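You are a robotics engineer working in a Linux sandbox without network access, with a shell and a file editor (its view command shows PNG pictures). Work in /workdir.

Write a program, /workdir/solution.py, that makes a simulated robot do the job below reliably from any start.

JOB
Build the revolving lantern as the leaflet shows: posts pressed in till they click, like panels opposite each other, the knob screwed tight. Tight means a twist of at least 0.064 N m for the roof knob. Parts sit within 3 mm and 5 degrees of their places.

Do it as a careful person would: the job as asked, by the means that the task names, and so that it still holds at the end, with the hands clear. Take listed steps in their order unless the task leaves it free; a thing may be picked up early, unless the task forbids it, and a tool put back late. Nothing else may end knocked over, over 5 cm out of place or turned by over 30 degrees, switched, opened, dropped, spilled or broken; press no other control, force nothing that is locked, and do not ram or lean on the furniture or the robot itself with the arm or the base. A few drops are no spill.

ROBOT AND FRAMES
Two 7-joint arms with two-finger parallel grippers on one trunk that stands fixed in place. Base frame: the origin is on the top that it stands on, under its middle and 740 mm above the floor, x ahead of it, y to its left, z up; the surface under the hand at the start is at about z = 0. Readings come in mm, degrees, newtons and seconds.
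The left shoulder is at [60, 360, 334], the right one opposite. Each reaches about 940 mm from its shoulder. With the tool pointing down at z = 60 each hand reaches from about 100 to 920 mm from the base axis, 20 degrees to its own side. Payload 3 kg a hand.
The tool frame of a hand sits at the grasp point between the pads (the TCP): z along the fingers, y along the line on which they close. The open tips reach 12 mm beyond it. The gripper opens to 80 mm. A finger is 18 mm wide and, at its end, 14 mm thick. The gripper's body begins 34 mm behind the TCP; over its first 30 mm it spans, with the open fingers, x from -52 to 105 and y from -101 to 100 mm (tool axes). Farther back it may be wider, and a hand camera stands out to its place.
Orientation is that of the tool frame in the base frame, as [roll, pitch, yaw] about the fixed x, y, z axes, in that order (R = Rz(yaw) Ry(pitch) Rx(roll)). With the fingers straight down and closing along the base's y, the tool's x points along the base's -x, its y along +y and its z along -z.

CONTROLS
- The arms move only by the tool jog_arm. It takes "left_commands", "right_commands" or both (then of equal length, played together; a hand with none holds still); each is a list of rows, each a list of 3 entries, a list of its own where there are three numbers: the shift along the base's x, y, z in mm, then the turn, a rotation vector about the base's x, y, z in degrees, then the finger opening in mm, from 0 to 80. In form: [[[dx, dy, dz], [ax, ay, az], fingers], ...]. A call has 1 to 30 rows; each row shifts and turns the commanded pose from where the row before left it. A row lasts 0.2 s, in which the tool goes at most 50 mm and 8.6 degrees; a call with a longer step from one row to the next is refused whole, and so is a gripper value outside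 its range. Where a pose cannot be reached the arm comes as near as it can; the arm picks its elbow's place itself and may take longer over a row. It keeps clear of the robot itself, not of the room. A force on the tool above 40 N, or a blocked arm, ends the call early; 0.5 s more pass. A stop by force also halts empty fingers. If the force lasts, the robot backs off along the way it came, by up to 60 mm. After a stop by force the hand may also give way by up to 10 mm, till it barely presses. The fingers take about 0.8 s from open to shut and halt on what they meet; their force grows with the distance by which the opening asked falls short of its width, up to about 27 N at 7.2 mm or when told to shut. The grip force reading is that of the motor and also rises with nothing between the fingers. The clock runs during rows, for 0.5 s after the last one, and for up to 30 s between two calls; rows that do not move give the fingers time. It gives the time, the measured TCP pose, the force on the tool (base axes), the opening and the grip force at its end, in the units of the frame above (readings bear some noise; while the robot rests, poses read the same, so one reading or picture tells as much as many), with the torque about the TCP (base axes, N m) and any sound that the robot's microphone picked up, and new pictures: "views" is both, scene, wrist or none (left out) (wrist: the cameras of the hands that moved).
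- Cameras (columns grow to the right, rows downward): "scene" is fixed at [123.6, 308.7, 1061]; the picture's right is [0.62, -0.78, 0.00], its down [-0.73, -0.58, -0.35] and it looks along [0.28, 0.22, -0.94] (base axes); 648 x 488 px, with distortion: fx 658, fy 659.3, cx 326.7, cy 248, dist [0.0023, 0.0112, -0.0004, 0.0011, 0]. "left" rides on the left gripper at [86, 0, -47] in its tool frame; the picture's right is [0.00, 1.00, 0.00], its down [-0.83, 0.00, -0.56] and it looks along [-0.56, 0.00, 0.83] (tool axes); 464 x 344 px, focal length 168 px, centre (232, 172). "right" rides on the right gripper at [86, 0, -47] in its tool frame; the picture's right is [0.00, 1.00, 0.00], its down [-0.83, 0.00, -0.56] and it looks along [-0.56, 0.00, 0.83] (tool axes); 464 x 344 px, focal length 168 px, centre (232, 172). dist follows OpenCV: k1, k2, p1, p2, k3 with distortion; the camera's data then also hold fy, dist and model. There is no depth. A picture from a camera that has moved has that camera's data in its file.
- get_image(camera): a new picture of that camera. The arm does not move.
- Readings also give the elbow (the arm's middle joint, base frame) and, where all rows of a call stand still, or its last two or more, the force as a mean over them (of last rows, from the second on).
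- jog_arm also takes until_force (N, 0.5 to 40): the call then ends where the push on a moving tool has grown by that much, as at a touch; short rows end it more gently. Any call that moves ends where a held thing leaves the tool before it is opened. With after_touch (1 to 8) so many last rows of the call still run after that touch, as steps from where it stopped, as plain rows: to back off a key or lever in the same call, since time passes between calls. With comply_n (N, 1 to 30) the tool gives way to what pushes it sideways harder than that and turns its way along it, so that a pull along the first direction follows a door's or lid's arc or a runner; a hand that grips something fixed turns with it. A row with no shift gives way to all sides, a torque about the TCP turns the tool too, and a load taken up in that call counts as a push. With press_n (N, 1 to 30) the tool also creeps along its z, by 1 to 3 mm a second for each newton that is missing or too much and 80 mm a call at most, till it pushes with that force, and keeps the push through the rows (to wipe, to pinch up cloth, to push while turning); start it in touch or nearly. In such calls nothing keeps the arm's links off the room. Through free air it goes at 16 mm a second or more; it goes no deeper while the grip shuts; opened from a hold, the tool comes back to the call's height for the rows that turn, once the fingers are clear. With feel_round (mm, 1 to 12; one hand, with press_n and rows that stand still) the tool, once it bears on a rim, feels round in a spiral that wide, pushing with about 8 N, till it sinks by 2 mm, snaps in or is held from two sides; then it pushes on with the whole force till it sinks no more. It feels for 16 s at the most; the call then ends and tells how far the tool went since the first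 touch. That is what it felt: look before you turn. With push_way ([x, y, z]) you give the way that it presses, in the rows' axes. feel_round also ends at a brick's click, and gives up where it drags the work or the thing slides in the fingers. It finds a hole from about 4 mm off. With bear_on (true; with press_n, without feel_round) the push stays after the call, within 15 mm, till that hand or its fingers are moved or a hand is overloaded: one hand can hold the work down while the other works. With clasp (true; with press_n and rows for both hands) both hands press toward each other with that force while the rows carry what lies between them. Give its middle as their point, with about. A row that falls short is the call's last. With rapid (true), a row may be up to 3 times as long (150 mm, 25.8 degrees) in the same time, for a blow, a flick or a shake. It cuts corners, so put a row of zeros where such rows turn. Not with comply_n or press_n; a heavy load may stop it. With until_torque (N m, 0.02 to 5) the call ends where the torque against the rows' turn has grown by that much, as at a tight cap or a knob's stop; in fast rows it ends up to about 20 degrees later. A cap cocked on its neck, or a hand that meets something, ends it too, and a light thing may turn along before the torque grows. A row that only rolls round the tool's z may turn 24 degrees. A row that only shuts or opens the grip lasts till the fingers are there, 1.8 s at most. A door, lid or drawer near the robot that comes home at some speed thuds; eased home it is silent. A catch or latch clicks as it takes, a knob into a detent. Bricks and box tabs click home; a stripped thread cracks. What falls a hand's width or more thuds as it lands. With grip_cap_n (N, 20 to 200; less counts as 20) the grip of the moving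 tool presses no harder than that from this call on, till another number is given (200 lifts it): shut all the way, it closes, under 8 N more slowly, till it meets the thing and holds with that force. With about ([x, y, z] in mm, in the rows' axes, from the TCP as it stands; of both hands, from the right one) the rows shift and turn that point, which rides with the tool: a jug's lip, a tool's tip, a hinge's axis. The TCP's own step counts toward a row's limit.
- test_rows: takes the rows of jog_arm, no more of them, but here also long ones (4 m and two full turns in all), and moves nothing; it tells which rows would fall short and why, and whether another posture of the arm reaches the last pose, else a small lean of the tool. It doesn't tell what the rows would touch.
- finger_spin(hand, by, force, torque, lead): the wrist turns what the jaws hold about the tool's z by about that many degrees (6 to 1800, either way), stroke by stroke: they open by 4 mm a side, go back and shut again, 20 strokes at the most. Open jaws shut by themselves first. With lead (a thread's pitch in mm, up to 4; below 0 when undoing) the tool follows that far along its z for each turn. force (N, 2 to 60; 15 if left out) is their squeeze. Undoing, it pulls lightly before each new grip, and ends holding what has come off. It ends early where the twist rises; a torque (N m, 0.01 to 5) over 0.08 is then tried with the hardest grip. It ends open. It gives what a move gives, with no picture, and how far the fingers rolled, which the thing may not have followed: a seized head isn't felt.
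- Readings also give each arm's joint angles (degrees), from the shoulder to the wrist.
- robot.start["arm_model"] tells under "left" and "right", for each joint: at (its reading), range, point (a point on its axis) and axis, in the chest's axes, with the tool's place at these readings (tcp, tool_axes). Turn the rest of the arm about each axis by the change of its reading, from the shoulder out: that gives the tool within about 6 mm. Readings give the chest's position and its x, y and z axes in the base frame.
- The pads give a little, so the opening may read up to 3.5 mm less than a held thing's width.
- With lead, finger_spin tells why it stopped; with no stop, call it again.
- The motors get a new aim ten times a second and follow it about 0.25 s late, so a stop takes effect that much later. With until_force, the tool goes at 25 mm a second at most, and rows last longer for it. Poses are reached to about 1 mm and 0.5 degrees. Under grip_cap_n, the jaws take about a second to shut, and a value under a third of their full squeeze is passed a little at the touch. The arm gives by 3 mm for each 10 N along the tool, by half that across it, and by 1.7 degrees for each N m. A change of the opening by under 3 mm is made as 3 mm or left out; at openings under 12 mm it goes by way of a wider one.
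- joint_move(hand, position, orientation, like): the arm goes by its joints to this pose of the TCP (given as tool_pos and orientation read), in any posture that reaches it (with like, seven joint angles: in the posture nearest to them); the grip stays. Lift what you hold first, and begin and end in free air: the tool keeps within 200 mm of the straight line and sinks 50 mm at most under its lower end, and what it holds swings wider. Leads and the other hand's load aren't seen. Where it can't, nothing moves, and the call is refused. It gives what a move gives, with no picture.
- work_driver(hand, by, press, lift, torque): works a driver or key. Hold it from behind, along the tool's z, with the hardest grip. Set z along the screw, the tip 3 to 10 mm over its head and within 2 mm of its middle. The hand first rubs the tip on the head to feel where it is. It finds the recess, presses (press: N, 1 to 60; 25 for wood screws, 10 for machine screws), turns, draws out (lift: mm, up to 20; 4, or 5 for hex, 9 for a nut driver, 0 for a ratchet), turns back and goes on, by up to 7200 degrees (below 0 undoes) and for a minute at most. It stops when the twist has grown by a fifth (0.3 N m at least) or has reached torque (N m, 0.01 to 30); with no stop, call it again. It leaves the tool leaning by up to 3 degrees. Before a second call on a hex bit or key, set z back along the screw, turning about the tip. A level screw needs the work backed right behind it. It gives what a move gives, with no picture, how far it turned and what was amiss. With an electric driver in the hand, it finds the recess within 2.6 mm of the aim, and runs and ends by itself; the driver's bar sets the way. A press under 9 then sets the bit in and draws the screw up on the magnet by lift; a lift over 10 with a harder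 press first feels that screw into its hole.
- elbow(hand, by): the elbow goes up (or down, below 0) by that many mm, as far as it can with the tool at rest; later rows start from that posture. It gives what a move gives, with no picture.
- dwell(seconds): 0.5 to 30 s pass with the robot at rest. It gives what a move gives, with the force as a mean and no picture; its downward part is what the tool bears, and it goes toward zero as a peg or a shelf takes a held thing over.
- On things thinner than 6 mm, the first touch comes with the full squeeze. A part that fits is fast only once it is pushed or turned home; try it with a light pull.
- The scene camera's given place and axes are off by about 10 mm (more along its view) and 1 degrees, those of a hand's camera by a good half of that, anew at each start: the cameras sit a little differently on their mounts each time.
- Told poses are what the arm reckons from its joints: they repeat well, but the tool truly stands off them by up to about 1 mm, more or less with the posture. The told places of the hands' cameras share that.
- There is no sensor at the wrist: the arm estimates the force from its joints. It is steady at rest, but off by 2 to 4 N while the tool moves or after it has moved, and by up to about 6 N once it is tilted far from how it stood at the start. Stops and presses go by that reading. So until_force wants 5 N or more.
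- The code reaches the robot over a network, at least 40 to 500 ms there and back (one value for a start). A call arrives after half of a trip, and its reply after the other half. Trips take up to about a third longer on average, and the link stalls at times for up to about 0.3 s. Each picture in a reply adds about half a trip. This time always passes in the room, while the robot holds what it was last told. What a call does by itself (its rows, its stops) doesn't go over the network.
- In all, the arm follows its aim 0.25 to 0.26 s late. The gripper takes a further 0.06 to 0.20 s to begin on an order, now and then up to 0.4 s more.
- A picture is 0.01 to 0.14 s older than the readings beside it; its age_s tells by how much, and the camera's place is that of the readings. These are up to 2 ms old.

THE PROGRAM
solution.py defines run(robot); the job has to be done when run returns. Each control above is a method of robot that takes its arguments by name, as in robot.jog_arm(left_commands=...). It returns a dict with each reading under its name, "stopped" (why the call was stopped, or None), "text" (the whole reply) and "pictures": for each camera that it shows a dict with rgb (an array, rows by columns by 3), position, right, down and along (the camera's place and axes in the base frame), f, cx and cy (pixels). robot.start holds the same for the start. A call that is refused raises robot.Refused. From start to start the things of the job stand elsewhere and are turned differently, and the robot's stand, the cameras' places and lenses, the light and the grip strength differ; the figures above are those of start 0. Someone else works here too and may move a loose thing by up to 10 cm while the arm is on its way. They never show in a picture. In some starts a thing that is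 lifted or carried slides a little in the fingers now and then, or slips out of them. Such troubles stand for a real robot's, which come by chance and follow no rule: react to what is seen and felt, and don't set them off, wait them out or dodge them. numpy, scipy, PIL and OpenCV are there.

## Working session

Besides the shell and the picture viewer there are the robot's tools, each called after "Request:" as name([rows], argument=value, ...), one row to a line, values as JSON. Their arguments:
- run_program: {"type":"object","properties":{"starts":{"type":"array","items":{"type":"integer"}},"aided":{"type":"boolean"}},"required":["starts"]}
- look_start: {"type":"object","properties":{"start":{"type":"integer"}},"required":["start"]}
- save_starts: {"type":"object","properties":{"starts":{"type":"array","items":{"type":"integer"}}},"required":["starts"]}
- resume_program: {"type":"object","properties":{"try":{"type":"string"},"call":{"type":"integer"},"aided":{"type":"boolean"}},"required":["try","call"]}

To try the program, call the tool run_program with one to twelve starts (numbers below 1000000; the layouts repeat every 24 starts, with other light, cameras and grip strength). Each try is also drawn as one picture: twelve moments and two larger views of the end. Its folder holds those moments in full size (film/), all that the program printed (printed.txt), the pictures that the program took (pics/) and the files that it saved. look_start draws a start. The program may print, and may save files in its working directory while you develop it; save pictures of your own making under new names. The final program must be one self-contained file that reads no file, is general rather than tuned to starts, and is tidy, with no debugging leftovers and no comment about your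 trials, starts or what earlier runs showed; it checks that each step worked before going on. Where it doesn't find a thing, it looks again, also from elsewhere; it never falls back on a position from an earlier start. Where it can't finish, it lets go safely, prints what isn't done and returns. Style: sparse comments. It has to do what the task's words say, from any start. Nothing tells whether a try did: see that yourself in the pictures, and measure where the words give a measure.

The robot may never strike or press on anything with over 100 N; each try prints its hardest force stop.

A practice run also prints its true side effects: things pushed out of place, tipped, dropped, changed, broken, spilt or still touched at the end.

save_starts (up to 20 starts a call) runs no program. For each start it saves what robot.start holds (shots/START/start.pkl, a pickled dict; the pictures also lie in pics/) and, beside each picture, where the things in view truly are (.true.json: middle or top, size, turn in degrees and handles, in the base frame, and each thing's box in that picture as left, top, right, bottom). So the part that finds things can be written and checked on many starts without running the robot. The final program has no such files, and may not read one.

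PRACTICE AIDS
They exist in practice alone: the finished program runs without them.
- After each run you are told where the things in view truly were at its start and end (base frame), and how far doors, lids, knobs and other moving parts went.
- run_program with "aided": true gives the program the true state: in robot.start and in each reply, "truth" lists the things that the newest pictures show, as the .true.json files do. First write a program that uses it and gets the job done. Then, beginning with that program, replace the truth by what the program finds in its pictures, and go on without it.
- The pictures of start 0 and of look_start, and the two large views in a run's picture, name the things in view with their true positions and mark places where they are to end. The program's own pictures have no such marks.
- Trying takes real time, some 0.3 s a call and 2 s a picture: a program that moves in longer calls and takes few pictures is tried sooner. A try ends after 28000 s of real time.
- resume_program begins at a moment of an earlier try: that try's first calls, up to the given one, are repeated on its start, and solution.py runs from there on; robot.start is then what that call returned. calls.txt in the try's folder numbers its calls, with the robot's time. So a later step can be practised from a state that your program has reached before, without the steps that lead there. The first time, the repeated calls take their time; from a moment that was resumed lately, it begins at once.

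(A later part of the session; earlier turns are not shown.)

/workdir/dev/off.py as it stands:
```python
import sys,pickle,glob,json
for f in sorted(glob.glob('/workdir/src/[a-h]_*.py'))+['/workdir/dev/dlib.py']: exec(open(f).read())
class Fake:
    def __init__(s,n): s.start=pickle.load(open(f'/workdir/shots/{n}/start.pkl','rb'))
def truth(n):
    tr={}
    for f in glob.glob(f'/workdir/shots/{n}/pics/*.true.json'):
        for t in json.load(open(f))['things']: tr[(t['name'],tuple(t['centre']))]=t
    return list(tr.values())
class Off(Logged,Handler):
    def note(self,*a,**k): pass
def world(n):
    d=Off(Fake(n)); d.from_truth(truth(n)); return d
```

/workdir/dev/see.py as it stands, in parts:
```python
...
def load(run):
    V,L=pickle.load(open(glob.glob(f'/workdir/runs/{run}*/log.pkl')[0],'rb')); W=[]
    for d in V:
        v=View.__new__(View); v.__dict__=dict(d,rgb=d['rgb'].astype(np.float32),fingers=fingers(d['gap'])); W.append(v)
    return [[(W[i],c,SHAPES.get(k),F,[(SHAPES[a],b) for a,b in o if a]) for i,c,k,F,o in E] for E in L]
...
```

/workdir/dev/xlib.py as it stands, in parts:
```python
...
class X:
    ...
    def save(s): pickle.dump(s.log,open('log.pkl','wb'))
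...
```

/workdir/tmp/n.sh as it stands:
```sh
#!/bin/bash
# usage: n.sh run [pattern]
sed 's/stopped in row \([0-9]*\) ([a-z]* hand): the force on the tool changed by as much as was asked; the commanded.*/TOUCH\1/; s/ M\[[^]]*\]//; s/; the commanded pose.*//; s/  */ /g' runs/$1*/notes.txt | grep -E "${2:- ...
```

```bash
cd /workdir; tmp/n.sh 044_start8 "." 200 | grep -v -E "^(posture| no)" | grep -v -E "^#[0-9]+ (refit|held)|^ err|^off" | sed -n '/dragged/,$p' | head -110
```

```text
dragged [408. 144.] l t390 [466.7 95.9 121.3] F[-2.7 -1. -1.4] gap 18.0/35 
press l t396 [468.2 94.9 144.1] F[-2.3 0.1 14.7] gap 10.0/0 heard: snap
 truth lantern base [399.0, 143.0, 11.0] 96.00 0 [0.0, 22.0]
 truth picture drum [404.0, 141.0, 87.0] 169.00 5 [56.0, 118.0]
 truth grooved post [459.0, 95.0, 78.0] -84.00 0 [9.0, 146.0]
#48 lantern [-3.99 -1.32 0.44 -0.01 0. 0.96] 0.63
seat post 0.82 [-0.82 0.29 -0.09] [ 0.16 -1.52 0.42]
== left 3.83 tilt 0 yaw 176 [0. 0.] 
down [0.09 0.85 0.36] l t418 [348.9 479.4 114. ] F[-1.7 0.5 -1.1] gap 36.0/0 
shut l t419 [348.8 479.4 114. ] F[-1.6 0.4 -1.2] gap 18.0/35 
LOST post l t422 [348.5 479.3 163.8] F[ 0.6 -1.4 -1. ] gap 6.8/35 
Setback: the post is not in the fingers
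#52 search post [[0.71, 0.7, 0.27], [0.7, 0.7, 0.24], [0.71, 0.69, 0.22], [0.7, 0.69, 0.28]] [348.92 478.75 6.93]
 truth grooved post [439.0, 472.0, 75.0] -94.00 0 [6.0, 143.0]
 truth grooved post [394.0, 475.0, 75.0] -94.00 0 [6.0, 143.0]
 truth grooved post [349.0, 479.0, 75.0] -94.00 0 [6.0, 143.0]
found post [349.18 478.94 75.43] 0.27
== left 3.66 tilt 0 yaw 175 [0. 0.] 
down [-0.47 -0.36 0.11] l t465 [349.7 478.4 114.4] F[ 0.3 -2.1 0.3] gap 35.6/0 
shut l t467 [349.6 478.4 114.5] F[ 0.6 -1.8 0.3] gap 18.0/36 
holder 0.76 0.41
== left 0.00 tilt 0 yaw 96 [0. 0.] 
#56 lantern [-4.38 -0.74 0.08 -0. 0. -0.12] 0.96
#58 lantern [-0.01 -0.36 -0.09 0.01 -0. -0.11] 0.91
#60 lantern [-0.23 0.02 -0.08 0. -0.02 -0.07] 0.86
in 11.70 l t484 [447.2 202. 120.2] F[-0.1 -1.4 -0.1] gap 18.0/36 
press l t490 [448.5 200.5 144.1] F[-1.4 -1.7 16.7] gap 10.0/0 heard: snap
 truth lantern base [399.0, 143.0, 11.0] 96.00 0 [0.0, 22.0]
 truth picture drum [404.0, 141.0, 87.0] 169.00 5 [56.0, 118.0]
 truth grooved post [459.0, 95.0, 78.0] -84.00 0 [9.0, 146.0]
 truth grooved post [447.0, 202.0, 78.0] -174.00 0 [9.0, 146.0]
#61 lantern [ 0.37 0.05 -0.09 0. -0.05 0.1 ] 0.84
seat post 0.86 [ 0.19 -0.24 -0.07] [-0.15 -0.03 0.03]
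== left 0.50 tilt 0 yaw 176 [0. 0.] 
down [-0.17 0.3 0.33] l t512 [438.8 471.9 113.6] F[-0.5 -0.4 0. ] gap 36.0/0 
shut l t514 [438.8 471.9 113.7] F[-0.6 -0.3 0.2] gap 18.0/35 
holder 0.73 0.50
== left 0.25 tilt 0 yaw -174 [0. 0.] 
#66 lantern [ 0.51 0.81 0.17 -0. -0. 0.05] 0.83
#68 lantern [-0.24 0.13 0.35 0. -0.01 -0.12] 0.86
#70 lantern [ 0.11 -0.11 0.48 0.01 -0.01 -0.01] 0.81
in 12.32 l t532 [352.1 84.5 120. ] F[-1.9 -0.4 0.3] gap 18.0/35 
press l t537 [352.9 83.4 143.8] F[-3.2 1.1 16.1] gap 10.0/0 heard: snap
 truth lantern base [399.0, 143.0, 11.0] 96.00 0 [0.0, 22.0]
 truth picture drum [404.0, 141.0, 87.0] 169.00 5 [56.0, 118.0]
 truth grooved post [459.0, 95.0, 78.0] -84.00 0 [9.0, 146.0]
 truth grooved post [351.0, 84.0, 78.0] -84.00 0 [9.0, 146.0]
 truth grooved post [447.0, 202.0, 78.0] -174.00 0 [9.0, 146.0]
#71 lantern [ 0.35 0.06 0.27 0.02 -0.03 0.1 ] 0.82
seat post 0.86 [-0.2 0.11 -0.13] [0.08 0.06 0.12]
== left 3.76 tilt 10 yaw 176 [0. 0.] 
down [-0.4 0.22 0.27] l t561 [394.1 475.2 113.6] F[-1.2 0.1 -1.2] gap 36.0/0 
shut l t562 [394.1 475.3 113.6] F[-1. 0. -0.9] gap 17.6/35 
holder 0.70 0.33
== left 2.94 tilt 10 yaw 96 [0. 0.] 
#76 lantern [-0.52 -0.33 -0.05 0.02 0.01 -0.16] 0.81
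#78 lantern [-0.33 0.29 0.17 -0.01 0.01 0.08] 0.86
#80 lantern [-0.19 -0.18 0.33 0.01 0.03 -0.07] 0.84
in 12.03 l t579 [339.9 191.3 119.9] F[-1.3 -2.7 0.3] gap 18.0/35 
press l t585 [340.3 195. 143.8] F[-0.3 3.9 18. ] gap 10.0/0 heard: snap
 truth lantern base [399.0, 143.0, 11.0] 96.00 0 [0.0, 22.0]
 truth picture drum [404.0, 141.0, 87.0] 169.00 5 [56.0, 118.0]
 truth grooved post [459.0, 95.0, 78.0] -84.00 0 [9.0, 146.0]
 truth grooved post [351.0, 83.0, 78.0] -84.00 0 [9.0, 146.0]
 truth grooved post [340.0, 191.0, 78.0] -174.00 0 [9.0, 146.0]
 truth grooved post [447.0, 202.0, 78.0] -174.00 0 [9.0, 146.0]
#81 lantern [0.21 0.06 0.35 0.02 0.01 0.07] 0.82
seat post 0.81 [-0.09 -0.11 0.01] [-0.07 0.04 0.21]
#83 leaning drum [ 0.17 -0.12 0.78 -0.46 4.14 -0. ] 0.88
 truth lantern base [399.0, 143.0, 11.0] 96.00 0 [0.0, 22.0]
 truth picture drum [404.0, 141.0, 87.0] 169.00 5 [56.0, 118.0]
== left 4.03 tilt 14 yaw 176 [0. 0.] 
#84 leaning drum [ 0.56 0.26 0.71 0.49 4.21 -0. ] 0.91
#85 leaning drum [ 0.87 0.23 1.08 0.64 3.87 -0. ] 0.89
down [ 0.11 -0.54 -0.17] l t604 [408. 139.8 131.7] F[-0.2 -0.6 -0.5] gap 22.0/0 
shut l t606 [408. 139.8 131.7] F[-0.4 -0.4 -0.3] gap 2.4/35 
#86 lantern [ 0.4 -0.04 0.01 0.02 0. -0.02] 0.76
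#87 leaning drum [-0.02 0.06 0.09 -0.8 3.21 -0. ] 0.09
 truth lantern base [399.0, 143.0, 11.0] 96.00 0 [0.0, 22.0]
 truth picture drum [298.0, 133.0, 27.0] 105.00 90 [-9.0, 63.0]
#88 lantern [-0.17 -0.18 0.07 0.01 -0.03 0.03] 0.74
#89 leaning drum [-0.03 -0.02 -0.13 -0.21 -2.68 -0. ] 0.14
 truth lantern base [399.0, 143.0, 11.0] 96.00 0 [0.0, 22.0]
 truth picture drum [298.0, 133.0, 27.0] 105.00 90 [-9.0, 63.0]
#90 lantern [ 0.1 -0.01 0.26 0. -0.03 0.01] 0.75
#91 leaning drum [-0.01 0.06 -0.04 -3.33 0.38 -0. ] 0.17
 truth lantern base [399.0, 143.0, 11.0] 96.00 0 [0.0, 22.0]
 truth picture drum [298.0, 133.0, 27.0] 105.00 90 [-9.0, 63.0]
#92 lantern [-0.13 0.06 0.25 0.02 -0.01 -0.04] 0.74
#93 leaning drum [-0.01 0. -0.06 -0.45 -2.52 -0. ] 0.14
 truth lantern base [399.0, 143.0, 11.0] 96.00 0 [0.0, 22.0]
 truth picture drum [298.0, 133.0, 27.0] 105.00 90 [-9.0, 63.0]
#94 lantern [-0.1 -0.06 0.25 0.02 -0.01 -0.01] 0.73
#95 leaning drum [-0.01 0.02 -0.12 -1. -2.22 0. ] 0.15
 truth lantern base [399.0, 143.0, 11.0] 96.00 0 [0.0, 22.0]
 truth picture drum [298.0, 133.0, 27.0] 105.00 90 [-9.0, 63.0]
#96 lantern [ 0.08 0.03 0.24 0.01 -0.02 0.03] 0.74
== left 6.86 tilt 10 yaw -93 [0. 0.] 
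down [0.5 0.21 0.56] l t686 [247.7 591.9 105.4] F[-1.2 0.3 0.3] gap 17.6/0 
shut l t687 [247.6 591.9 105.4] F[-1.7 0.3 0.7] gap 3.2/35 
holder 0.78 0.30
== left 0.85 tilt 10 yaw -174 [0. 0.] 
 pitch -0.40
#100 lantern [0.21 0.61 0.33 0.03 0.01 0.05] 0.70
 pitch -0.00
#102 lantern [-0.08 -0.45 0.09 0.04 0.02 -0.04] 0.72
 pitch -0.40
#104 lantern [-0.12 -0.11 0.25 0.04 0.02 0.06] 0.71
in 21.97 l t708 [393.2 196.6 122.3] F[-0.4 1. -0.7] gap 3.2/35 TOUCH25
 truth lantern base [399.0, 143.0, 11.0] 96.00 0 [0.0, 22.0]
```

```bash
cd /workdir; for f in runs/0[2-4]*/notes.txt; do awk -v f=$f '/leaning (drum|spindle)/{l=1; k=$3} /^shut/{ if(prev ~ /^down/ && pp ~ /leaning/){printf "%s %s | %s %s %s |", f,k,$0,"",""; w=1}} w&&/leaning/{printf " -> %s\n",$0; w=0} {pp=prev; prev=$0}' $f; done | sed 's/ F\[[^]]*\]//; s/ M\[[^]]*\]//; s/  */ /g; s/runs.//; s/.notes.txt//' | cut -c1-190; grep -n -E "^[0-9]+ 60[0-9]\.|^[0-9]+ 61[0-9]\." runs/044_start8/calls.txt
```

```text
020_start22 spindle | shut l t363 [ 203.9 -164. 93.4] gap 5.9/37 | -> #46 leaning spindle [-0.46 -0.05 0.08 1.89 -0.8 0. ] 0.96
020_start22 spindle | shut l t385 [ 195.9 -165.1 94.3] gap 5.9/37 | -> #50 leaning spindle [-0.14 -0.06 0.07 -0.44 0.87 -0. ] 0.80
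020_start3 drum | shut l t442 [245.8 -8.8 95.8] gap 54.6/13 | -> #77 leaning drum [ 0.31 -0.29 0.28 -0.59 0.4 0. ] 0.78
024_start31 spindle | shut r t303 [185. 45.4 94.1] gap 5.3/24 | -> #27 leaning spindle [ 0.64 -0.17 0.15 0.68 -1.19 0. ] 0.85
024_start34 drum | shut r t971 [250.6 -55.1 135.2] gap 0.0/29 | -> #280 leaning drum [ 0.22 0.2 0.69 3.81 -0.67 -0. ] 0.88
024_start34 drum | shut l t1013 [244.8 -67.8 135.9] gap 0.0/25 | -> #284 leaning drum [ 0.14 0.1 0.57 0.39 -2.48 -0. ] 0.86
024_start34 drum | shut r t1056 [241.2 -61.2 135.4] gap 0.0/29 | -> #288 leaning drum [-0.33 -0.16 0.68 0.74 -0.03 -0. ] 0.87
026_start31 spindle | shut r t391 [183.6 45.7 95.6] gap 5.9/24 | -> #30 leaning spindle [ 0.64 0.34 0.18 -0.07 0.54 0. ] 0.93
026_start31 drum | shut l t852 [224.1 -27.6 129.4] gap 2.8/24 | -> #92 leaning drum [ 0.92 -0.59 0.71 0.12 0.47 -0. ] 0.87
028_start24 drum | shut l t532 [423.4 271.5 130.4] gap 2.3/34 | -> #78 leaning drum [-0.38 0.2 0.76 -0.85 -0.69 -0. ] 0.92
028_start31 drum | shut l t654 [235.4 -17.6 131. ] gap 2.5/24 | -> #96 leaning drum [-0.69 -0.12 0.83 -0.09 -0.03 -0. ] 0.85
028_start36 drum | shut l t624 [414.3 187.1 131.2] gap 2.5/25 | -> #89 leaning drum [-0.18 0.07 0.61 -0.34 0.41 -0. ] 0.90
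028_start45 drum | shut l t710 [ 178.5 -116.8 131.2] gap 2.3/31 head pan, tilt: [3.7, 65.0] | -> #81 leaning drum [-0.21 -0.6 0.68 -0.09 -0.35 -0. ] 0.92
032_start37 drum | shut l t747 [ 186.3 -101.7 129.2] gap 2.7/32 | -> #81 leaning drum [ 0.03 -0.05 0.27 -0.45 0.14 -0. ] 0.91
032_start44 drum | shut l t656 [ 372.7 -124.5 131. ] gap 2.7/24 | -> #80 leaning drum [-0.05 0.06 0.77 -0.63 0.82 -0. ] 0.86
037_start2 drum | shut l t514 [243.2 -65.5 130.5] gap 2.9/33 | -> #80 leaning drum [ 0.03 -0.23 0.14 -0.79 1.33 0. ] 0.80
037_start24 drum | shut r t566 [414.6 275.5 130.8] gap 2.3/34 | -> #80 leaning drum [-0.33 0.42 1.08 -0.5 0.15 -0. ] 0.90
037_start40 drum | shut l t557 [247.2 -7.9 130.7] gap 2.6/28 | -> #80 leaning drum [-0.43 -0.59 0.66 -0.55 0.75 0. ] 0.91
040_start12 drum | shut l t502 [425.5 207.2 131.6] gap 2.3/32 | -> #80 leaning drum [-0.59 0.49 0.56 -1.14 -0.27 -0. ] 0.92
040_start4 drum | shut l t487 [231. -83.6 130.3] gap 2.2/40 | -> #86 leaning drum [ 0.3 -0.21 0.81 -0.31 0.43 -0. ] 0.87
040_start40 drum | shut r t544 [235.2 -7. 131.5] gap 2.6/28 | -> #80 leaning drum [-0. -0.29 0.76 0.45 0.19 -0. ] 0.89
044_start16 drum | shut l t556 [236. -2. 130.6] gap 2.5/28 | -> #80 leaning drum [ 0.55 0.11 1.1 -1.24 0.96 -0. ] 0.83
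044_start19 drum | shut r t535 [395.7 176. 131.4] gap 2.4/27 | -> #80 leaning drum [-0.44 0.37 0.65 -0.34 -0.29 -0. ] 0.85
044_start6 drum | shut l t748 [305.8 -68.3 131.4] gap 2.5/41 | -> #85 leaning drum [ 0.32 -0.44 0.48 -0.73 -0.32 -0. ] 0.90
044_start8 spindle | shut r t293 [293.9 107.1 95. ] gap 6.0/35 | -> #29 leaning spindle [ 0.06 1.06 0.17 -0.49 -0.14 0. ] 0.88
044_start8 drum | shut l t606 [408. 139.8 131.7] gap 2.4/35 | -> #87 leaning drum [-0.02 0.06 0.09 -0.8 3.21 -0. ] 0.09
330:330 600.9 s jog_arm
331:331 604.3 s jog_arm
332:332 605.8 s jog_arm
333:333 607.6 s jog_arm
334:334 609.5 s jog_arm
335:335 611.2 s jog_arm
336:336 611.9 s test_rows
337:337 612.1 s test_rows
338:338 613.5 s jog_arm
339:339 614.9 s jog_arm
340:340 615.3 s test_rows
341:341 615.5 s test_rows
342:342 618.7 s jog_arm
```

```bash
cd /workdir; python3 dev/see.py 044_start8 85f,87f,89f 3 500
```

```text
(no output)
```

View /workdir/tmp/a.png

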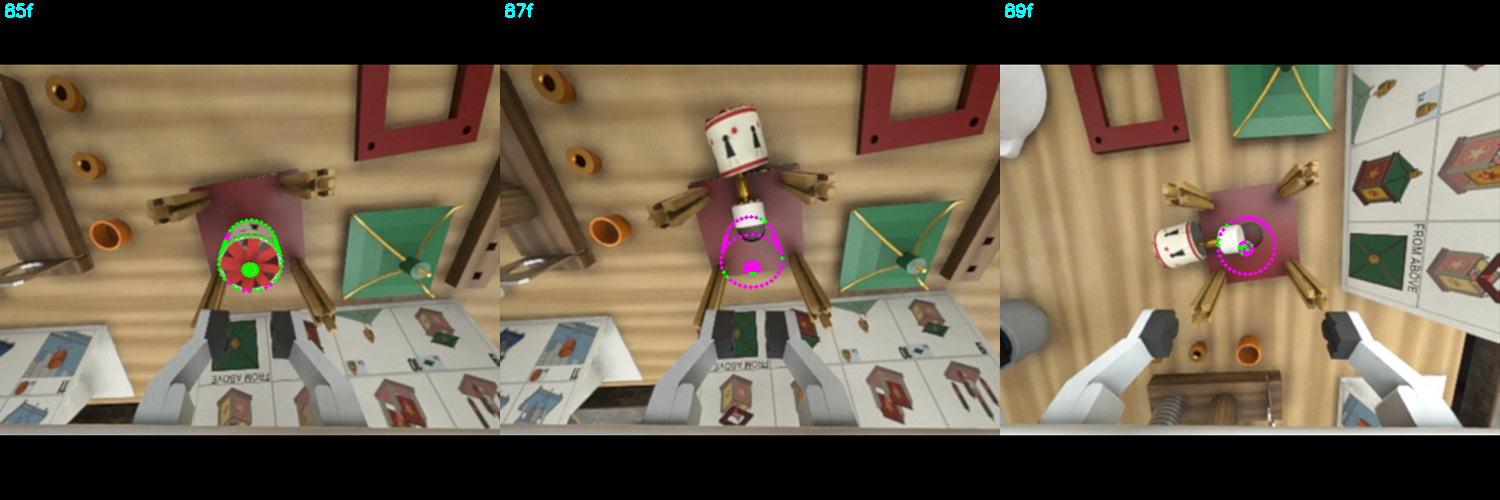

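```bash
cd /workdir; cp solution.py tmp/solution_e9.py; cat > solution.py <<'E'
def run(robot):
    def show(tag,r):
        print(tag,r['left_tool_pos'],r['left_orientation'],r['left_wrist_force'],r['left_finger_gap'],r['left_grasp_force'],[l for l in r['text'].split('\n') if 'heard' in l or 'stop' in l])
        for t in r.get('truth',[]):
            if t['name'] in ('picture drum','brass spindle','round lamp'): print('   ',t['name'],t['centre'],t['tilt'],t['foot_top_z'])
    show('start',robot.start)
    Z=[0,0,0]
    show('rest',robot.jog_arm(left_commands=[[Z,Z,0]],views='wrist'))
    show('open',robot.jog_arm(left_commands=[[Z,Z,16.4]]*2,views='wrist'))
    show('up',robot.jog_arm(left_commands=[[[0,0,15],Z,16.4]]*4,views='wrist'))
E
```

```text
(no output)
```

Request:
resume_program(try="044_start8", call=333, aided=true)

```text
start 8: the program ran to its end; ended at 612 s after 3 calls; force stops 0; side effects: none; picture: runs/045_start8/film.png
truly, at the start (base frame, mm): lantern base middle [292.0, 107.0, 11.0], turned 95.0 degrees; red lantern panel middle [246.0, 593.0, 59.0], turned -93.0 degrees; yellow lantern panel middle [326.0, 588.0, 59.0], turned -93.0 degrees; red lantern panel middle [286.0, 590.0, 59.0], turned -93.0 degrees; yellow lantern panel middle [366.0, 586.0, 59.0], turned -93.0 degrees; round lamp middle [199.0, 473.0, 12.0], turned 167.0 degrees; brass spindle middle [304.0, 482.0, 56.0], turned -94.0 degrees; picture drum middle [454.0, 146.0, 29.0], turned 160.0 degrees; top frame middle [245.0, 339.0, 6.0], turned 5.0 degrees; lantern roof middle [447.0, 341.0, 36.0], turned -89.0 degrees; grooved post middle [483.0, 468.0, 75.0], turned -94.0 degrees; grooved post middle [439.0, 471.0, 75.0], turned -94.0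 degrees; grooved post middle [394.0, 475.0, 75.0], turned -94.0 degrees; grooved post middle [349.0, 478.0, 75.0], turned -94.0 degrees; lantern leaflet middle [635.0, 261.0, 133.0], turned -88.0 degrees; feed guide middle [421.0, -145.0, 46.0], turned -90.0 degrees
truly, at the end (base frame, mm): lantern base middle [399.0, 143.0, 11.0], turned 96.0 degrees; round lamp middle [400.0, 142.0, 26.0], turned 37.0 degrees; brass spindle middle [398.0, 140.0, 72.0], turned 48.0 degrees; picture drum middle [398.0, 140.0, 87.0], turned 171.0 degrees; top frame middle [245.0, 339.0, 6.0], turned 5.0 degrees; lantern roof middle [447.0, 341.0, 36.0], turned -89.0 degrees; grooved post middle [459.0, 95.0, 78.0], turned -84.0 degrees; grooved post middle [351.0, 83.0, 78.0], turned -84.0 degrees; grooved post middle [340.0, 191.0, 78.0], turned -174.0 degrees; grooved post middle [447.0, 202.0, 78.0], turned -174.0 degrees; juice strainer middle [390.0, -50.0, 13.0], turned -90.0 degrees; lantern leaflet middle [635.0, 261.0, 133.0], turned -88.0 degrees; bronze bush middle [305.0, -50.0, 11.0], turned -90.0 degrees; bronze bush middle [235.0, -50.0, 11.0], turned -90.0 degrees; fluted roller middle [345.0, -145.0, 81.0], turned -90.0 degrees; feed guide middle [421.0, -145.0, 46.0], turned -90.0 degrees
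start [401.5, 141.2, 133.2] [179.8, -9.8, 175.9] [0.9, -1.7, 6.5] 0.8 35.2 []
    round lamp [399.0, 142.0, 26.0] 0 [14.0, 38.0]
    brass spindle [399.0, 141.0, 72.0] 1 [20.0, 124.0]
    picture drum [400.0, 141.0, 87.0] 1 [57.0, 116.0]
rest [401.5, 141.2, 133.2] [179.8, -9.8, 175.9] [0.7, -1.6, 6.5] 0.8 34.8 []
    round lamp [399.0, 142.0, 26.0] 0 [14.0, 38.0]
    brass spindle [399.0, 141.0, 72.0] 1 [20.0, 124.0]
    picture drum [400.0, 141.0, 87.0] 1 [57.0, 116.0]
open [401.3, 141.2, 132.8] [179.7, -10.0, 175.9] [-1.5, -0.7, -1.2] 16.0 0.0 []
    round lamp [400.0, 142.0, 26.0] 0 [14.0, 38.0]
    brass spindle [398.0, 140.0, 72.0] 3 [20.0, 124.0]
    picture drum [398.0, 140.0, 87.0] 3 [56.0, 118.0]
up [400.0, 141.5, 191.2] [179.7, -9.9, 175.9] [-0.7, -2.6, -2.5] 16.0 0.0 []
    round lamp [400.0, 142.0, 26.0] 0 [14.0, 38.0]
    brass spindle [398.0, 140.0, 72.0] 3 [20.0, 124.0]
    picture drum [398.0, 140.0, 87.0] 3 [56.0, 118.0]
```

```bash
cd /workdir; cp tmp/solution_e9.py solution.py; for r in 044_start22 040_start46; do echo $r; grep -E "truth lantern base" runs/$r/notes.txt | head -1; tmp/n.sh $r "^(in|== |posture right)" 120 | tail -22 | head -22; done; cat tmp/t5.py
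```

```text
044_start22
    truth lantern base [199.0, -163.0, 11.0] -6.00 0 [0.0, 22.0]
== right 3.46 tilt 0 yaw -6 [0. 0.] 
in 12.24 r t445 [ 258. -114.2 120.5] F[ 0.7 -1. 0.8] gap 18.0/37 
posture right 20.54 [ 58. -25. -9. 170. -6. 36. -119.] [ 51. -25. 0. 170. 1. 36. -123.]
posture right 24.89 [-22. 8. -40. 104. 4. 100. -4.] [-60. 7. 0. 104. -0. 100. -0.]
== left 4.75 tilt 20 yaw 177 [0. 0.] 
== left 2.35 tilt 20 yaw 174 [0. 0.] 
in 11.75 l t508 [ 247.2 -222.3 120.1] F[ 1.2 -0.3 0.7] gap 18.0/36 
posture right 24.89 [-22. 8. -40. 104. 4. 100. -4.] [-60. 7. 0. 104. -0. 100. -0.]
== right 9.86 tilt 35 yaw 177 [0. 0.] 
== right 6.67 tilt 35 yaw -95 [0. 0.] 
in 12.52 r t580 [ 140.2 -210.7 121.2] F[ 1.7 -2. 0.5] gap 18.0/37 
posture right 79.30 [ 92. -35. -26. 172. -20. 77. 2.] [ 70. -32. 0. 173. -8. 74. -10.]
posture right 53.26 [ 63. -13. -118. 103. -8. 101. 8.] [-60. 7. 0. 104. 0. 100. 0.]
== left 4.30 tilt 0 yaw 103 [0. 0.] 
== left 0.25 tilt 0 yaw 84 [0. 0.] 
in 21.45 l t654 [ 145.2 -158.2 122.7] F[2. 0.5 0.9] gap 3.1/37 TOUCH25
== left 4.10 tilt 0 yaw 103 [0. 0.] 
== left 0.25 tilt 0 yaw 84 [0. 0.] 
in 21.38 l t700 [ 253.1 -169.1 122.5] F[ 0.7 -1.1 2.2] gap 3.1/37 TOUCH25
== left 4.10 tilt 0 yaw 103 [0. 0.] 
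== left 0.25 tilt 0 yaw -6 [0. 0.] 
in 22.03 l t744 [ 204.6 -109.8 122.9] F[-1. 0.4 -0.9] gap 3.1/37 TOUCH25
040_start46
    truth lantern base [199.0, -163.0, 11.0] -6.00 0 [0.0, 22.0]
== left 4.10 tilt 0 yaw 102 [0. 0.] 
== left 0.25 tilt 0 yaw -5 [0. 0.] 
in 21.97 l t680 [ 204.1 -109.7 122.7] F[-1.1 1. 0.4] gap 3.0/40 TOUCH25
== left 4.95 tilt 10 yaw 102 [0. 0.] 
== left 1.13 tilt 10 yaw -5 [0. 0.] 
in 21.74 l t723 [ 194.1 -217.1 122.3] F[-1.3 -0.2 1.6] gap 3.0/40 TOUCH25
== left 0.21 tilt 0 yaw 53 [0. 0.] 
== left 0.00 tilt 0 yaw 85 [0. 0.] 
in 131.83 l t756 [ 253.3 -168.2 144.3] F[-3.2 1.4 1. ] gap 27.3/40 TOUCH6
== left 0.00 tilt 0 yaw 179 [0. 0.] 
== left 0.00 tilt 0 yaw -5 [0. 0.] 
in 136.19 l t792 [ 197.9 -163.4 191.4] F[-1.5 0.5 0.9] gap 22.0/40 TOUCH5
posture right 48.47 [ -5. 12. -59. 103. 7. 100. -7.] [-60. 7. 0. 103. -0. 100. 0.]
posture right 48.47 [ -5. 12. -59. 103. 7. 100. -7.] [-60. 7. 0. 103. -0. 100. 0.]
== right 1.60 tilt 22 yaw -17 [ 0.88 -0.19] 
== stand 40.00 [210.19 48. 18.56] 26.00
posture right 22.98 [ 71. 22. -12. 133. 46. 59. 23.] [ 59. 21. 0. 134. 42. 56. 26.]
posture right 6.55 [ 86. -4. -17. 152. -24. 26. -110.] [ 69. -4. 0. 152. -22. 25. -112.]
posture right 71.06 [ 3. 17. -70. 103. 11. 101. -11.] [-60. 7. 0. 103. -0. 100. 0.]
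== left 1.71 tilt 0 yaw 170 [0. 0.] 
== left 0.85 tilt 0 yaw -15 [0. 0.] 
in 203.39 l t935 [ 197.6 -163. 219.3] F[-0.9 0.1 1.9] gap 24.9/40 TOUCH5
import sys; sys.path.insert(0,'/workdir/dev')
exec(open('/workdir/dev/off.py').read())
import data
D=data.surveys()
def recal(run):
    """recalibrate a logged survey offline"""
    V,L=pickle.load(open(f'/workdir/runs/{run}/log.pkl','rb')); W=data.views_of(V,globals())
    notes=open(f'/workdir/runs/{run}/notes.txt').read().split('\n'); lens={}
    for hand in HANDS:
        idx=[int(l.split()[0][1:]) for l in notes if l.startswith('#') and 'lens '+hand in l][-1]; E=L[idx]
        base=flat(*E[0][3][:2,3],0,yaw_of(E[0][3])); l0=inverse(W[E[0][0]].told)@E[0][1]
        lay=lambda x:[(W[e[0]],W[e[0]].told@nudge(x[:6]),SHAPES['base'],swayed(base,np.array([x[6],x[7],0,0,0,x[8]])),[(SHAPES[a],b) for a,b in e[4] if a]) for e in E]
        x,share,_=fit(lay,(8,8,8,1,1,1,8,8,4),(10,6,4,2,2),np.r_[l0[:3,3],turn_of(l0),0,0,0]); lens[hand]=x[:6]
    s=[int(l.split()[0][1:]) for l in notes if l.startswith('#') and 'survey' in l][0]
    views=[W[e[0]] for e in L[s]]
    for v in views: v.camera=v.told@nudge(lens[v.hand])
    return views
class B(Logged,Builder):
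    def note(self,*a,**k):
        if 'OFF' in str(a[0]): print('   ',*a)
def dry(d):
    def inst(kind,seats,colour=None):
        things=d.loose(kind,colour); thing=things[0]
        if thing.fallen:
            P=d.turnings(thing,16); out.append('turn %.0f'%min([p[0] for p in P],default=99)); thing.frame=flat(400,100)
        P=d.plan(thing,[d.base.frame@s for s in seats]); best=min(P,key=lambda p:p[0]) if P else None
        out.append('%s %s'%(kind[:3],'%.0f%s'%(best[0],best[1].hand[0]) if best else 'NONE'))
        i=int(np.argmin([np.linalg.norm((d.base.frame@s-best[5][0])[:2,3]) for s in seats])) if best and best[5] else 0
        thing.seat=seats[i]; thing.frame=d.base.frame@seats[i]; return i
    out=[]; d.install=inst; d.straighten=lambda t:None; d.build(); return ' '.join(out)
if __name__=='__main__':
  for run in sys.argv[1:]:
    n=int(run.split('start')[1]); d=B(Fake(n%24)); d.robot.start['truth']=pickle.load(open(f'/workdir/runs/{run}/truth.pkl','rb'))
    print(run,d.take_stock(recal(run))); d.compare(); print(dry(d))
```

```bash
cd /workdir; tmp/n.sh 044_start14 "." 200 | grep -v -E "^(posture| no)" | grep -v -E "^#[0-9]+ (refit|held)|^ err|^off" | sed -n '/dragged/,$p' | head -60; tmp/n.sh 044_start14 "leaning drum|truth picture drum" 200 | tail -28
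```

```text
dragged [396. 180.] l t345 [471.1 178.7 119.9] F[-1.9 1.4 1.2] gap 18.0/23 
press l t351 [469.4 180.4 145. ] F[-1.3 1.1 15.8] gap 10.4/1 heard: snap
 truth lantern base [387.0, 186.0, 11.0] -136.00 0 [0.0, 22.0]
 truth picture drum [391.0, 183.0, 87.0] 88.00 4 [55.0, 119.0]
 truth grooved post [463.0, 185.0, 78.0] -136.00 0 [9.0, 146.0]
#44 lantern [-1.66 0.05 0.04 0.01 -0.02 0.36] 0.41
seat post 0.39 [-0.29 -0.53 0.02] [0.27 0.7 0.38]
#46 lantern [ 0.56 -2.05 -0.01 0. 0. 0.28] 0.37
seat post 0.39 [ 1.55 -0.79 -0.28] [-0.01 0.08 0.79]
Setback: the post does not sit right
#48 search post [[0.77, 0.84, 0.05], [0.77, 0.84, 0.05], [0.71, 0.84, 0.05], [0.71, 0.84, 0.05]] [462.94 185.01 9.22]
 truth grooved post [463.0, 185.0, 78.0] -136.00 0 [9.0, 146.0]
found post [462.99 185.03 77.72] 0.05
== left 0.25 tilt 0 yaw 45 [0. 0.] 
down [-0.19 0.11 0.06] l t409 [463.2 185.2 117.3] F[ 1.8 1.7 -0.6] gap 35.5/0 
shut l t411 [463.1 185.3 117.3] F[ 1.5 1.4 -0.8] gap 18.0/23 
holder 0.00 0.00
== left 0.00 tilt 0 yaw 44 [0. 0.] 
#52 lantern [ 1.82 -2.36 -0. 0. 0. 2.17] 0.12
#53 lantern [ 11.43 -17.76 -0.01 0. -0. -6.12] 0.13
Setback: the base is not seen where it was
#54 lantern [-6.29 6.64 -0.22 -0. -0.01 0.45] 0.88
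 truth lantern base [388.0, 187.0, 11.0] -136.00 0 [0.0, 22.0]
found base [387.64 187.05 -0.22] 0.00
#55 search post [[0.8, 0.85, 0.13], [0.8, 0.74, 179.78], [0.8, 0.74, 179.78], [0.8, 0.69, 0.33]] [463.62 185.68 9.14]
 truth grooved post [464.0, 186.0, 78.0] -137.00 0 [9.0, 146.0]
found post [463.76 185.74 77.64] 0.13
== left 0.25 tilt 0 yaw 43 [0. 0.] 
down [-0.07 -0.15 -0.68] l t493 [463.7 186.1 117.6] F[-0.2 1.2 0.5] gap 36.0/0 
shut l t494 [463.8 186.1 117.6] F[0.1 0.9 0.6] gap 18.0/23 
holder 0.00 0.00
== left 0.00 tilt 0 yaw 44 [0. 0.] 
#59 lantern [-0.78 1.3 0.02 0. 0. 1.94] 0.05
#60 lantern [ -7.02 -18.1 -0. -0. -0. 0.33] 0.49
#62 lantern [ 0.58 -3.21 -0.01 0. 0. 0.59] 0.46
#63 lantern [-7.7 0.4 -0.01 -0. -0. -6.93] 0.25
#65 lantern [ 2.17 -0.18 -0.02 0. 0. 0.51] 0.43
#66 lantern [-14.04 7.14 0.01 0. 0. -7.65] 0.21
in 11.29 l t508 [464.6 186. 119.8] F[ 1.1 1.2 -5. ] gap 18.0/23 
press l t514 [465. 184.9 144.5] F[-2.5 2.9 15.7] gap 10.0/0 
press l t517 [465.7 184.3 144.2] F[-2.6 3. 25.3] gap 10.2/0 
press l t520 [465.9 184.4 144.1] F[-3. 2.8 29.6] gap 10.0/0 
press l t524 [466.5 184.5 144.3] F[-2.7 2.1 29.1] gap 10.0/0 
 truth lantern base [389.0, 186.0, 11.0] -135.00 0 [0.0, 22.0]
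 truth picture drum [395.0, 194.0, 90.0] 82.00 46 [42.0, 138.0]
 truth grooved post [465.0, 185.0, 78.0] -136.00 0 [9.0, 146.0]
#67 lantern [ 1.34 -1.12 0.05 -0.02 -0.03 0.53] 0.79
seat post 0.89 [ 0.03 -0.06 0. ] [-0.06 0.07 -0.55]
== left 7.82 tilt 0 yaw -179 [0. 0.] 
short l t545 [216.5 573. 185.2] F[1. 0.9 0.4] gap 36.2/0 left hand out of reach, approached as far as the arm can: row 1 (row 1: the arm would meet the robot's body; short by 16.0 mm and 0.0 degrees)
Setback: the post could not be reached: the left hand could not get to [216. 574. 169.]
UNWOUND left 2.58 [-52. -14. -2. 126. -0. 79. 0.] l t551 [319.7 715.2 379.9] F[ 1.9 1. -1.1] gap 36.2/0 
#70 search post [[0.66, 0.72, 0.31], [0.66, 0.72, 0.33], [0.65, 0.66, 0.84], [0.65, 0.65, 179.74]] [215.77 573.61 5.9 ]
 truth grooved post [306.0, 575.0, 75.0] -89.00 0 [6.0, 143.0]
 truth grooved post [261.0, 574.0, 75.0] -89.00 0 [6.0, 143.0]
 truth grooved post [216.0, 574.0, 75.0] -89.00 0 [6.0, 143.0]
found post [216.14 573.62 74.4 ] 0.31
== left 9.38 tilt 0 yaw -178 [-0.43 0.79] 
down [-0.16 -0.1 0.11] l t590 [216.4 573.5 113.8] F[1.1 1.5 1.5] gap 36.4/0 
shut l t592 [216.4 573.5 113.8] F[1.1 1.5 1.5] gap 18.0/23 
 truth picture drum [396.0, 194.0, 90.0] 83.00 46 [42.0, 138.0]
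#105 leaning drum [-0.28 0. -0.12 -3.18 -0.85 -0. ] 0.38
 truth picture drum [396.0, 194.0, 90.0] 83.00 46 [42.0, 138.0]
#107 leaning drum [-0.38 -0.46 0.08 -0.99 1.96 0. ] 0.38
 truth picture drum [396.0, 194.0, 90.0] 83.00 46 [42.0, 138.0]
#109 leaning drum [-0.13 -0.14 0.12 -2.45 -0.12 0. ] 0.36
 truth picture drum [396.0, 194.0, 90.0] 83.00 46 [42.0, 138.0]
#111 leaning drum [-0.34 -0.44 -0. -1.24 1.98 -0. ] 0.37
 truth picture drum [396.0, 194.0, 90.0] 83.00 46 [42.0, 138.0]
 truth picture drum [396.0, 194.0, 90.0] 83.00 46 [42.0, 138.0]
 truth picture drum [396.0, 194.0, 90.0] 83.00 46 [42.0, 138.0]
 truth picture drum [396.0, 194.0, 90.0] 83.00 46 [42.0, 138.0]
 truth picture drum [396.0, 194.0, 90.0] 83.00 46 [42.0, 138.0]
 truth picture drum [396.0, 194.0, 90.0] 83.00 46 [42.0, 138.0]
#163 leaning drum [ 0.15 0.19 0.11 -4.54 2. 0. ] 0.43
 truth picture drum [396.0, 194.0, 90.0] 83.00 46 [42.0, 138.0]
#165 leaning drum [-0.08 0.11 0.39 -0.68 2.05 -0. ] 0.48
 truth picture drum [396.0, 194.0, 90.0] 83.00 46 [42.0, 138.0]
#167 leaning drum [ 0.28 -0.2 -0.12 0.42 3.86 -0. ] 0.41
 truth picture drum [396.0, 194.0, 90.0] 83.00 46 [42.0, 138.0]
#169 leaning drum [ 0.09 -0.18 0.23 -0.84 2.01 0. ] 0.45
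 truth picture drum [396.0, 194.0, 90.0] 83.00 46 [42.0, 138.0]
#171 leaning drum [ 0.18 0.05 0.1 -1.99 -0.27 -0. ] 0.43
 truth picture drum [396.0, 194.0, 90.0] 83.00 46 [42.0, 138.0]
#173 leaning drum [-0.11 -0.02 -0.21 -2.88 -1.93 0. ] 0.47
 truth picture drum [396.0, 194.0, 90.0] 83.00 46 [42.0, 138.0]
 truth picture drum [396.0, 193.0, 90.0] 83.00 46 [42.0, 138.0]
 truth picture drum [396.0, 193.0, 90.0] 84.00 46 [42.0, 138.0]
```

```bash
cd /workdir; ls runs/044_start22/film | head -20; python3 - <<'E'
from PIL import Image
im=Image.open('/workdir/runs/044_start22/film.png'); print(im.size); im.thumbnail((1500,1500)); im.save('/workdir/tmp/b.png')
E
tmp/n.sh 044_start15 "." 200 | grep -v -E "^(posture| no)" | head -50; python3 -c "
import pickle
for t in pickle.load(open('runs/044_start15/truth.pkl','rb')): print(t['name'],t['centre'],t['size'])"
```

```text
00_0s.png
01_45s.png
02_92s.png
03_173s.png
04_249s.png
05_342s.png
06_477s.png
07_664s.png
08_860s.png
09_1059s.png
10_1235s.png
11_1391s.png
(1280, 1000)
stock base [[0.85, 0.31, 0.0]]
stock frame [[0.77, 0.2, 0.0]]
stock roof [[0.82, 0.2, 0.0]]
stock rack [[0.68, 0.45, 0.0], [0.68, 0.37, 0.0]]
stock stand [[0.59, 0.51, 0.0], [0.59, 0.51, 0.0]]
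stock drum [[0.74, 0.41, 0.0]]
stock lamp [[0.74, 0.29, 0.0], [0.6, 0.23, 0.0]]
stock knob [[0.73, 0.61, 111.61], [0.73, 0.59, 111.53]]
#0 lens left [ 0.02 -2.7 8.57 -0.43 -0.13 -0.05 5.34 2.49 0.71] 0.96
#1 lens right [-2.79 4.55 9.95 -0.2 -0.25 0.08 -0.16 0.15 -0.06] 0.98
#2 survey
stock base [[0.92, 0.91, 0.0]]
stock frame [[0.94, 0.88, 0.0]]
stock roof [[0.88, 0.73, 0.0]]
stock rack [[0.76, 0.65, 0.0], [0.76, 0.65, 0.0]]
stock stand [[0.49, 0.69, 0.0], [0.49, 0.69, 0.0]]
stock drum [[0.76, 0.69, 0.0]]
stock lamp [[0.6, 0.64, 0.0], [0.73, 0.28, 0.0]]
stock knob [[0.85, 0.83, 92.0], [0.85, 0.83, 92.0]]
#3 align [-0.56 -2.74 8.47 -0.44 0.06 -0.22 -3.27 4.62 9.94 -0.18 -0.08 -0.11 0.06 -0.05 0.25 -0.75 0.6 0.23 -0.49 1.18 -0.03] 0.93
stock base [[0.92, 0.94, 0.0]]
stock frame [[0.94, 0.93, 0.0]]
stock roof [[0.86, 0.9, 0.0]]
stock rack [[0.76, 0.64, 0.0], [0.76, 0.64, 0.0]]
stock stand [[0.46, 0.63, 0.0], [0.46, 0.63, 0.0]]
stock drum [[0.76, 0.69, 0.0]]
stock lamp [[0.73, 0.28, 0.0], [0.64, 0.24, 0.0]]
stock knob [[0.85, 0.82, 92.0], [0.85, 0.82, 92.0]]
#4 align [-0.55 -2.74 8.48 -0.44 0.06 -0.22 -3.28 4.66 9.88 -0.16 -0.08 -0.11 -0. -0. -0.01 -0. -0.01 0.01 -0.12 -0.02 -0.11] 0.93
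 OFF round lamp 863
UNWOUND right 3.76 [ 63. 7. 7. 101. -1. 82. 0.] r t156 [258.3 164.3 379.6] F[ 0.4 -1.1 0.5] gap 80.0/0 
== right 1.50 tilt 18 yaw 150 [0. 0.] 
#5 refit lamp [ 5.87 -4.56 0. 0. -0. 0. ] 0.27
Setback: the lamp could not be reached: the lamp is not where it was
#6 search lamp [] None
#7 search lamp [[0.72, 0.4, 90.0], [0.72, 0.4, 90.0], [0.72, 0.38, 90.0], [0.72, 0.37, 95.45]] [ 486.33 -200.66 17.99]
#8 search lamp [] None
found lamp [ 482.45 -189.3 17.99] 90.00
EXC Traceback (most recent call last):
 File "solution.py", line 2258, in run
 try: d.survey(); d.compare(); d.build(); d.note('DONE')
 ~~~~~~~^^
 File "solution.py", line 2170, in build
 self.install("lamp", [flat(z=14)])
 ~~~~~~~~~~~~^^^^^^^^^^^^^^^^^^^^^^
 File "solution.py", line 2031, in install
 self.find(thing)
 ~~~~~~~~~^^^^^^^
 File "solution.py", line 2252, in find
 try: super().find(thing,least)
lantern base [261.0, 185.0, 11.0] [140.0, 140.0, 22.0]
red lantern panel [352.0, 675.0, 59.0] [98.0, 3.0, 108.0]
yellow lantern panel [432.0, 675.0, 59.0] [98.0, 3.0, 108.0]
red lantern panel [392.0, 675.0, 59.0] [98.0, 3.0, 108.0]
yellow lantern panel [472.0, 675.0, 59.0] [98.0, 3.0, 108.0]
round lamp [549.0, 682.0, 12.0] [36.0, 36.0, 24.0]
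brass spindle [213.0, 554.0, 56.0] [14.0, 14.0, 104.0]
picture drum [417.0, 193.0, 29.0] [57.0, 56.0, 58.0]
top frame [244.0, 396.0, 6.0] [136.0, 136.0, 11.0]
lantern roof [420.0, 395.0, 36.0] [132.0, 132.0, 72.0]
grooved post [392.0, 562.0, 75.0] [18.0, 18.0, 137.0]
grooved post [347.0, 560.0, 75.0] [18.0, 18.0, 137.0]
grooved post [302.0, 558.0, 75.0] [18.0, 18.0, 137.0]
grooved post [258.0, 556.0, 75.0] [18.0, 18.0, 137.0]
roof knob [184.0, 617.0, 13.0] [26.0, 26.0, 36.0]
feed guide [421.0, -45.0, 46.0] [72.0, 3.0, 84.0]
```

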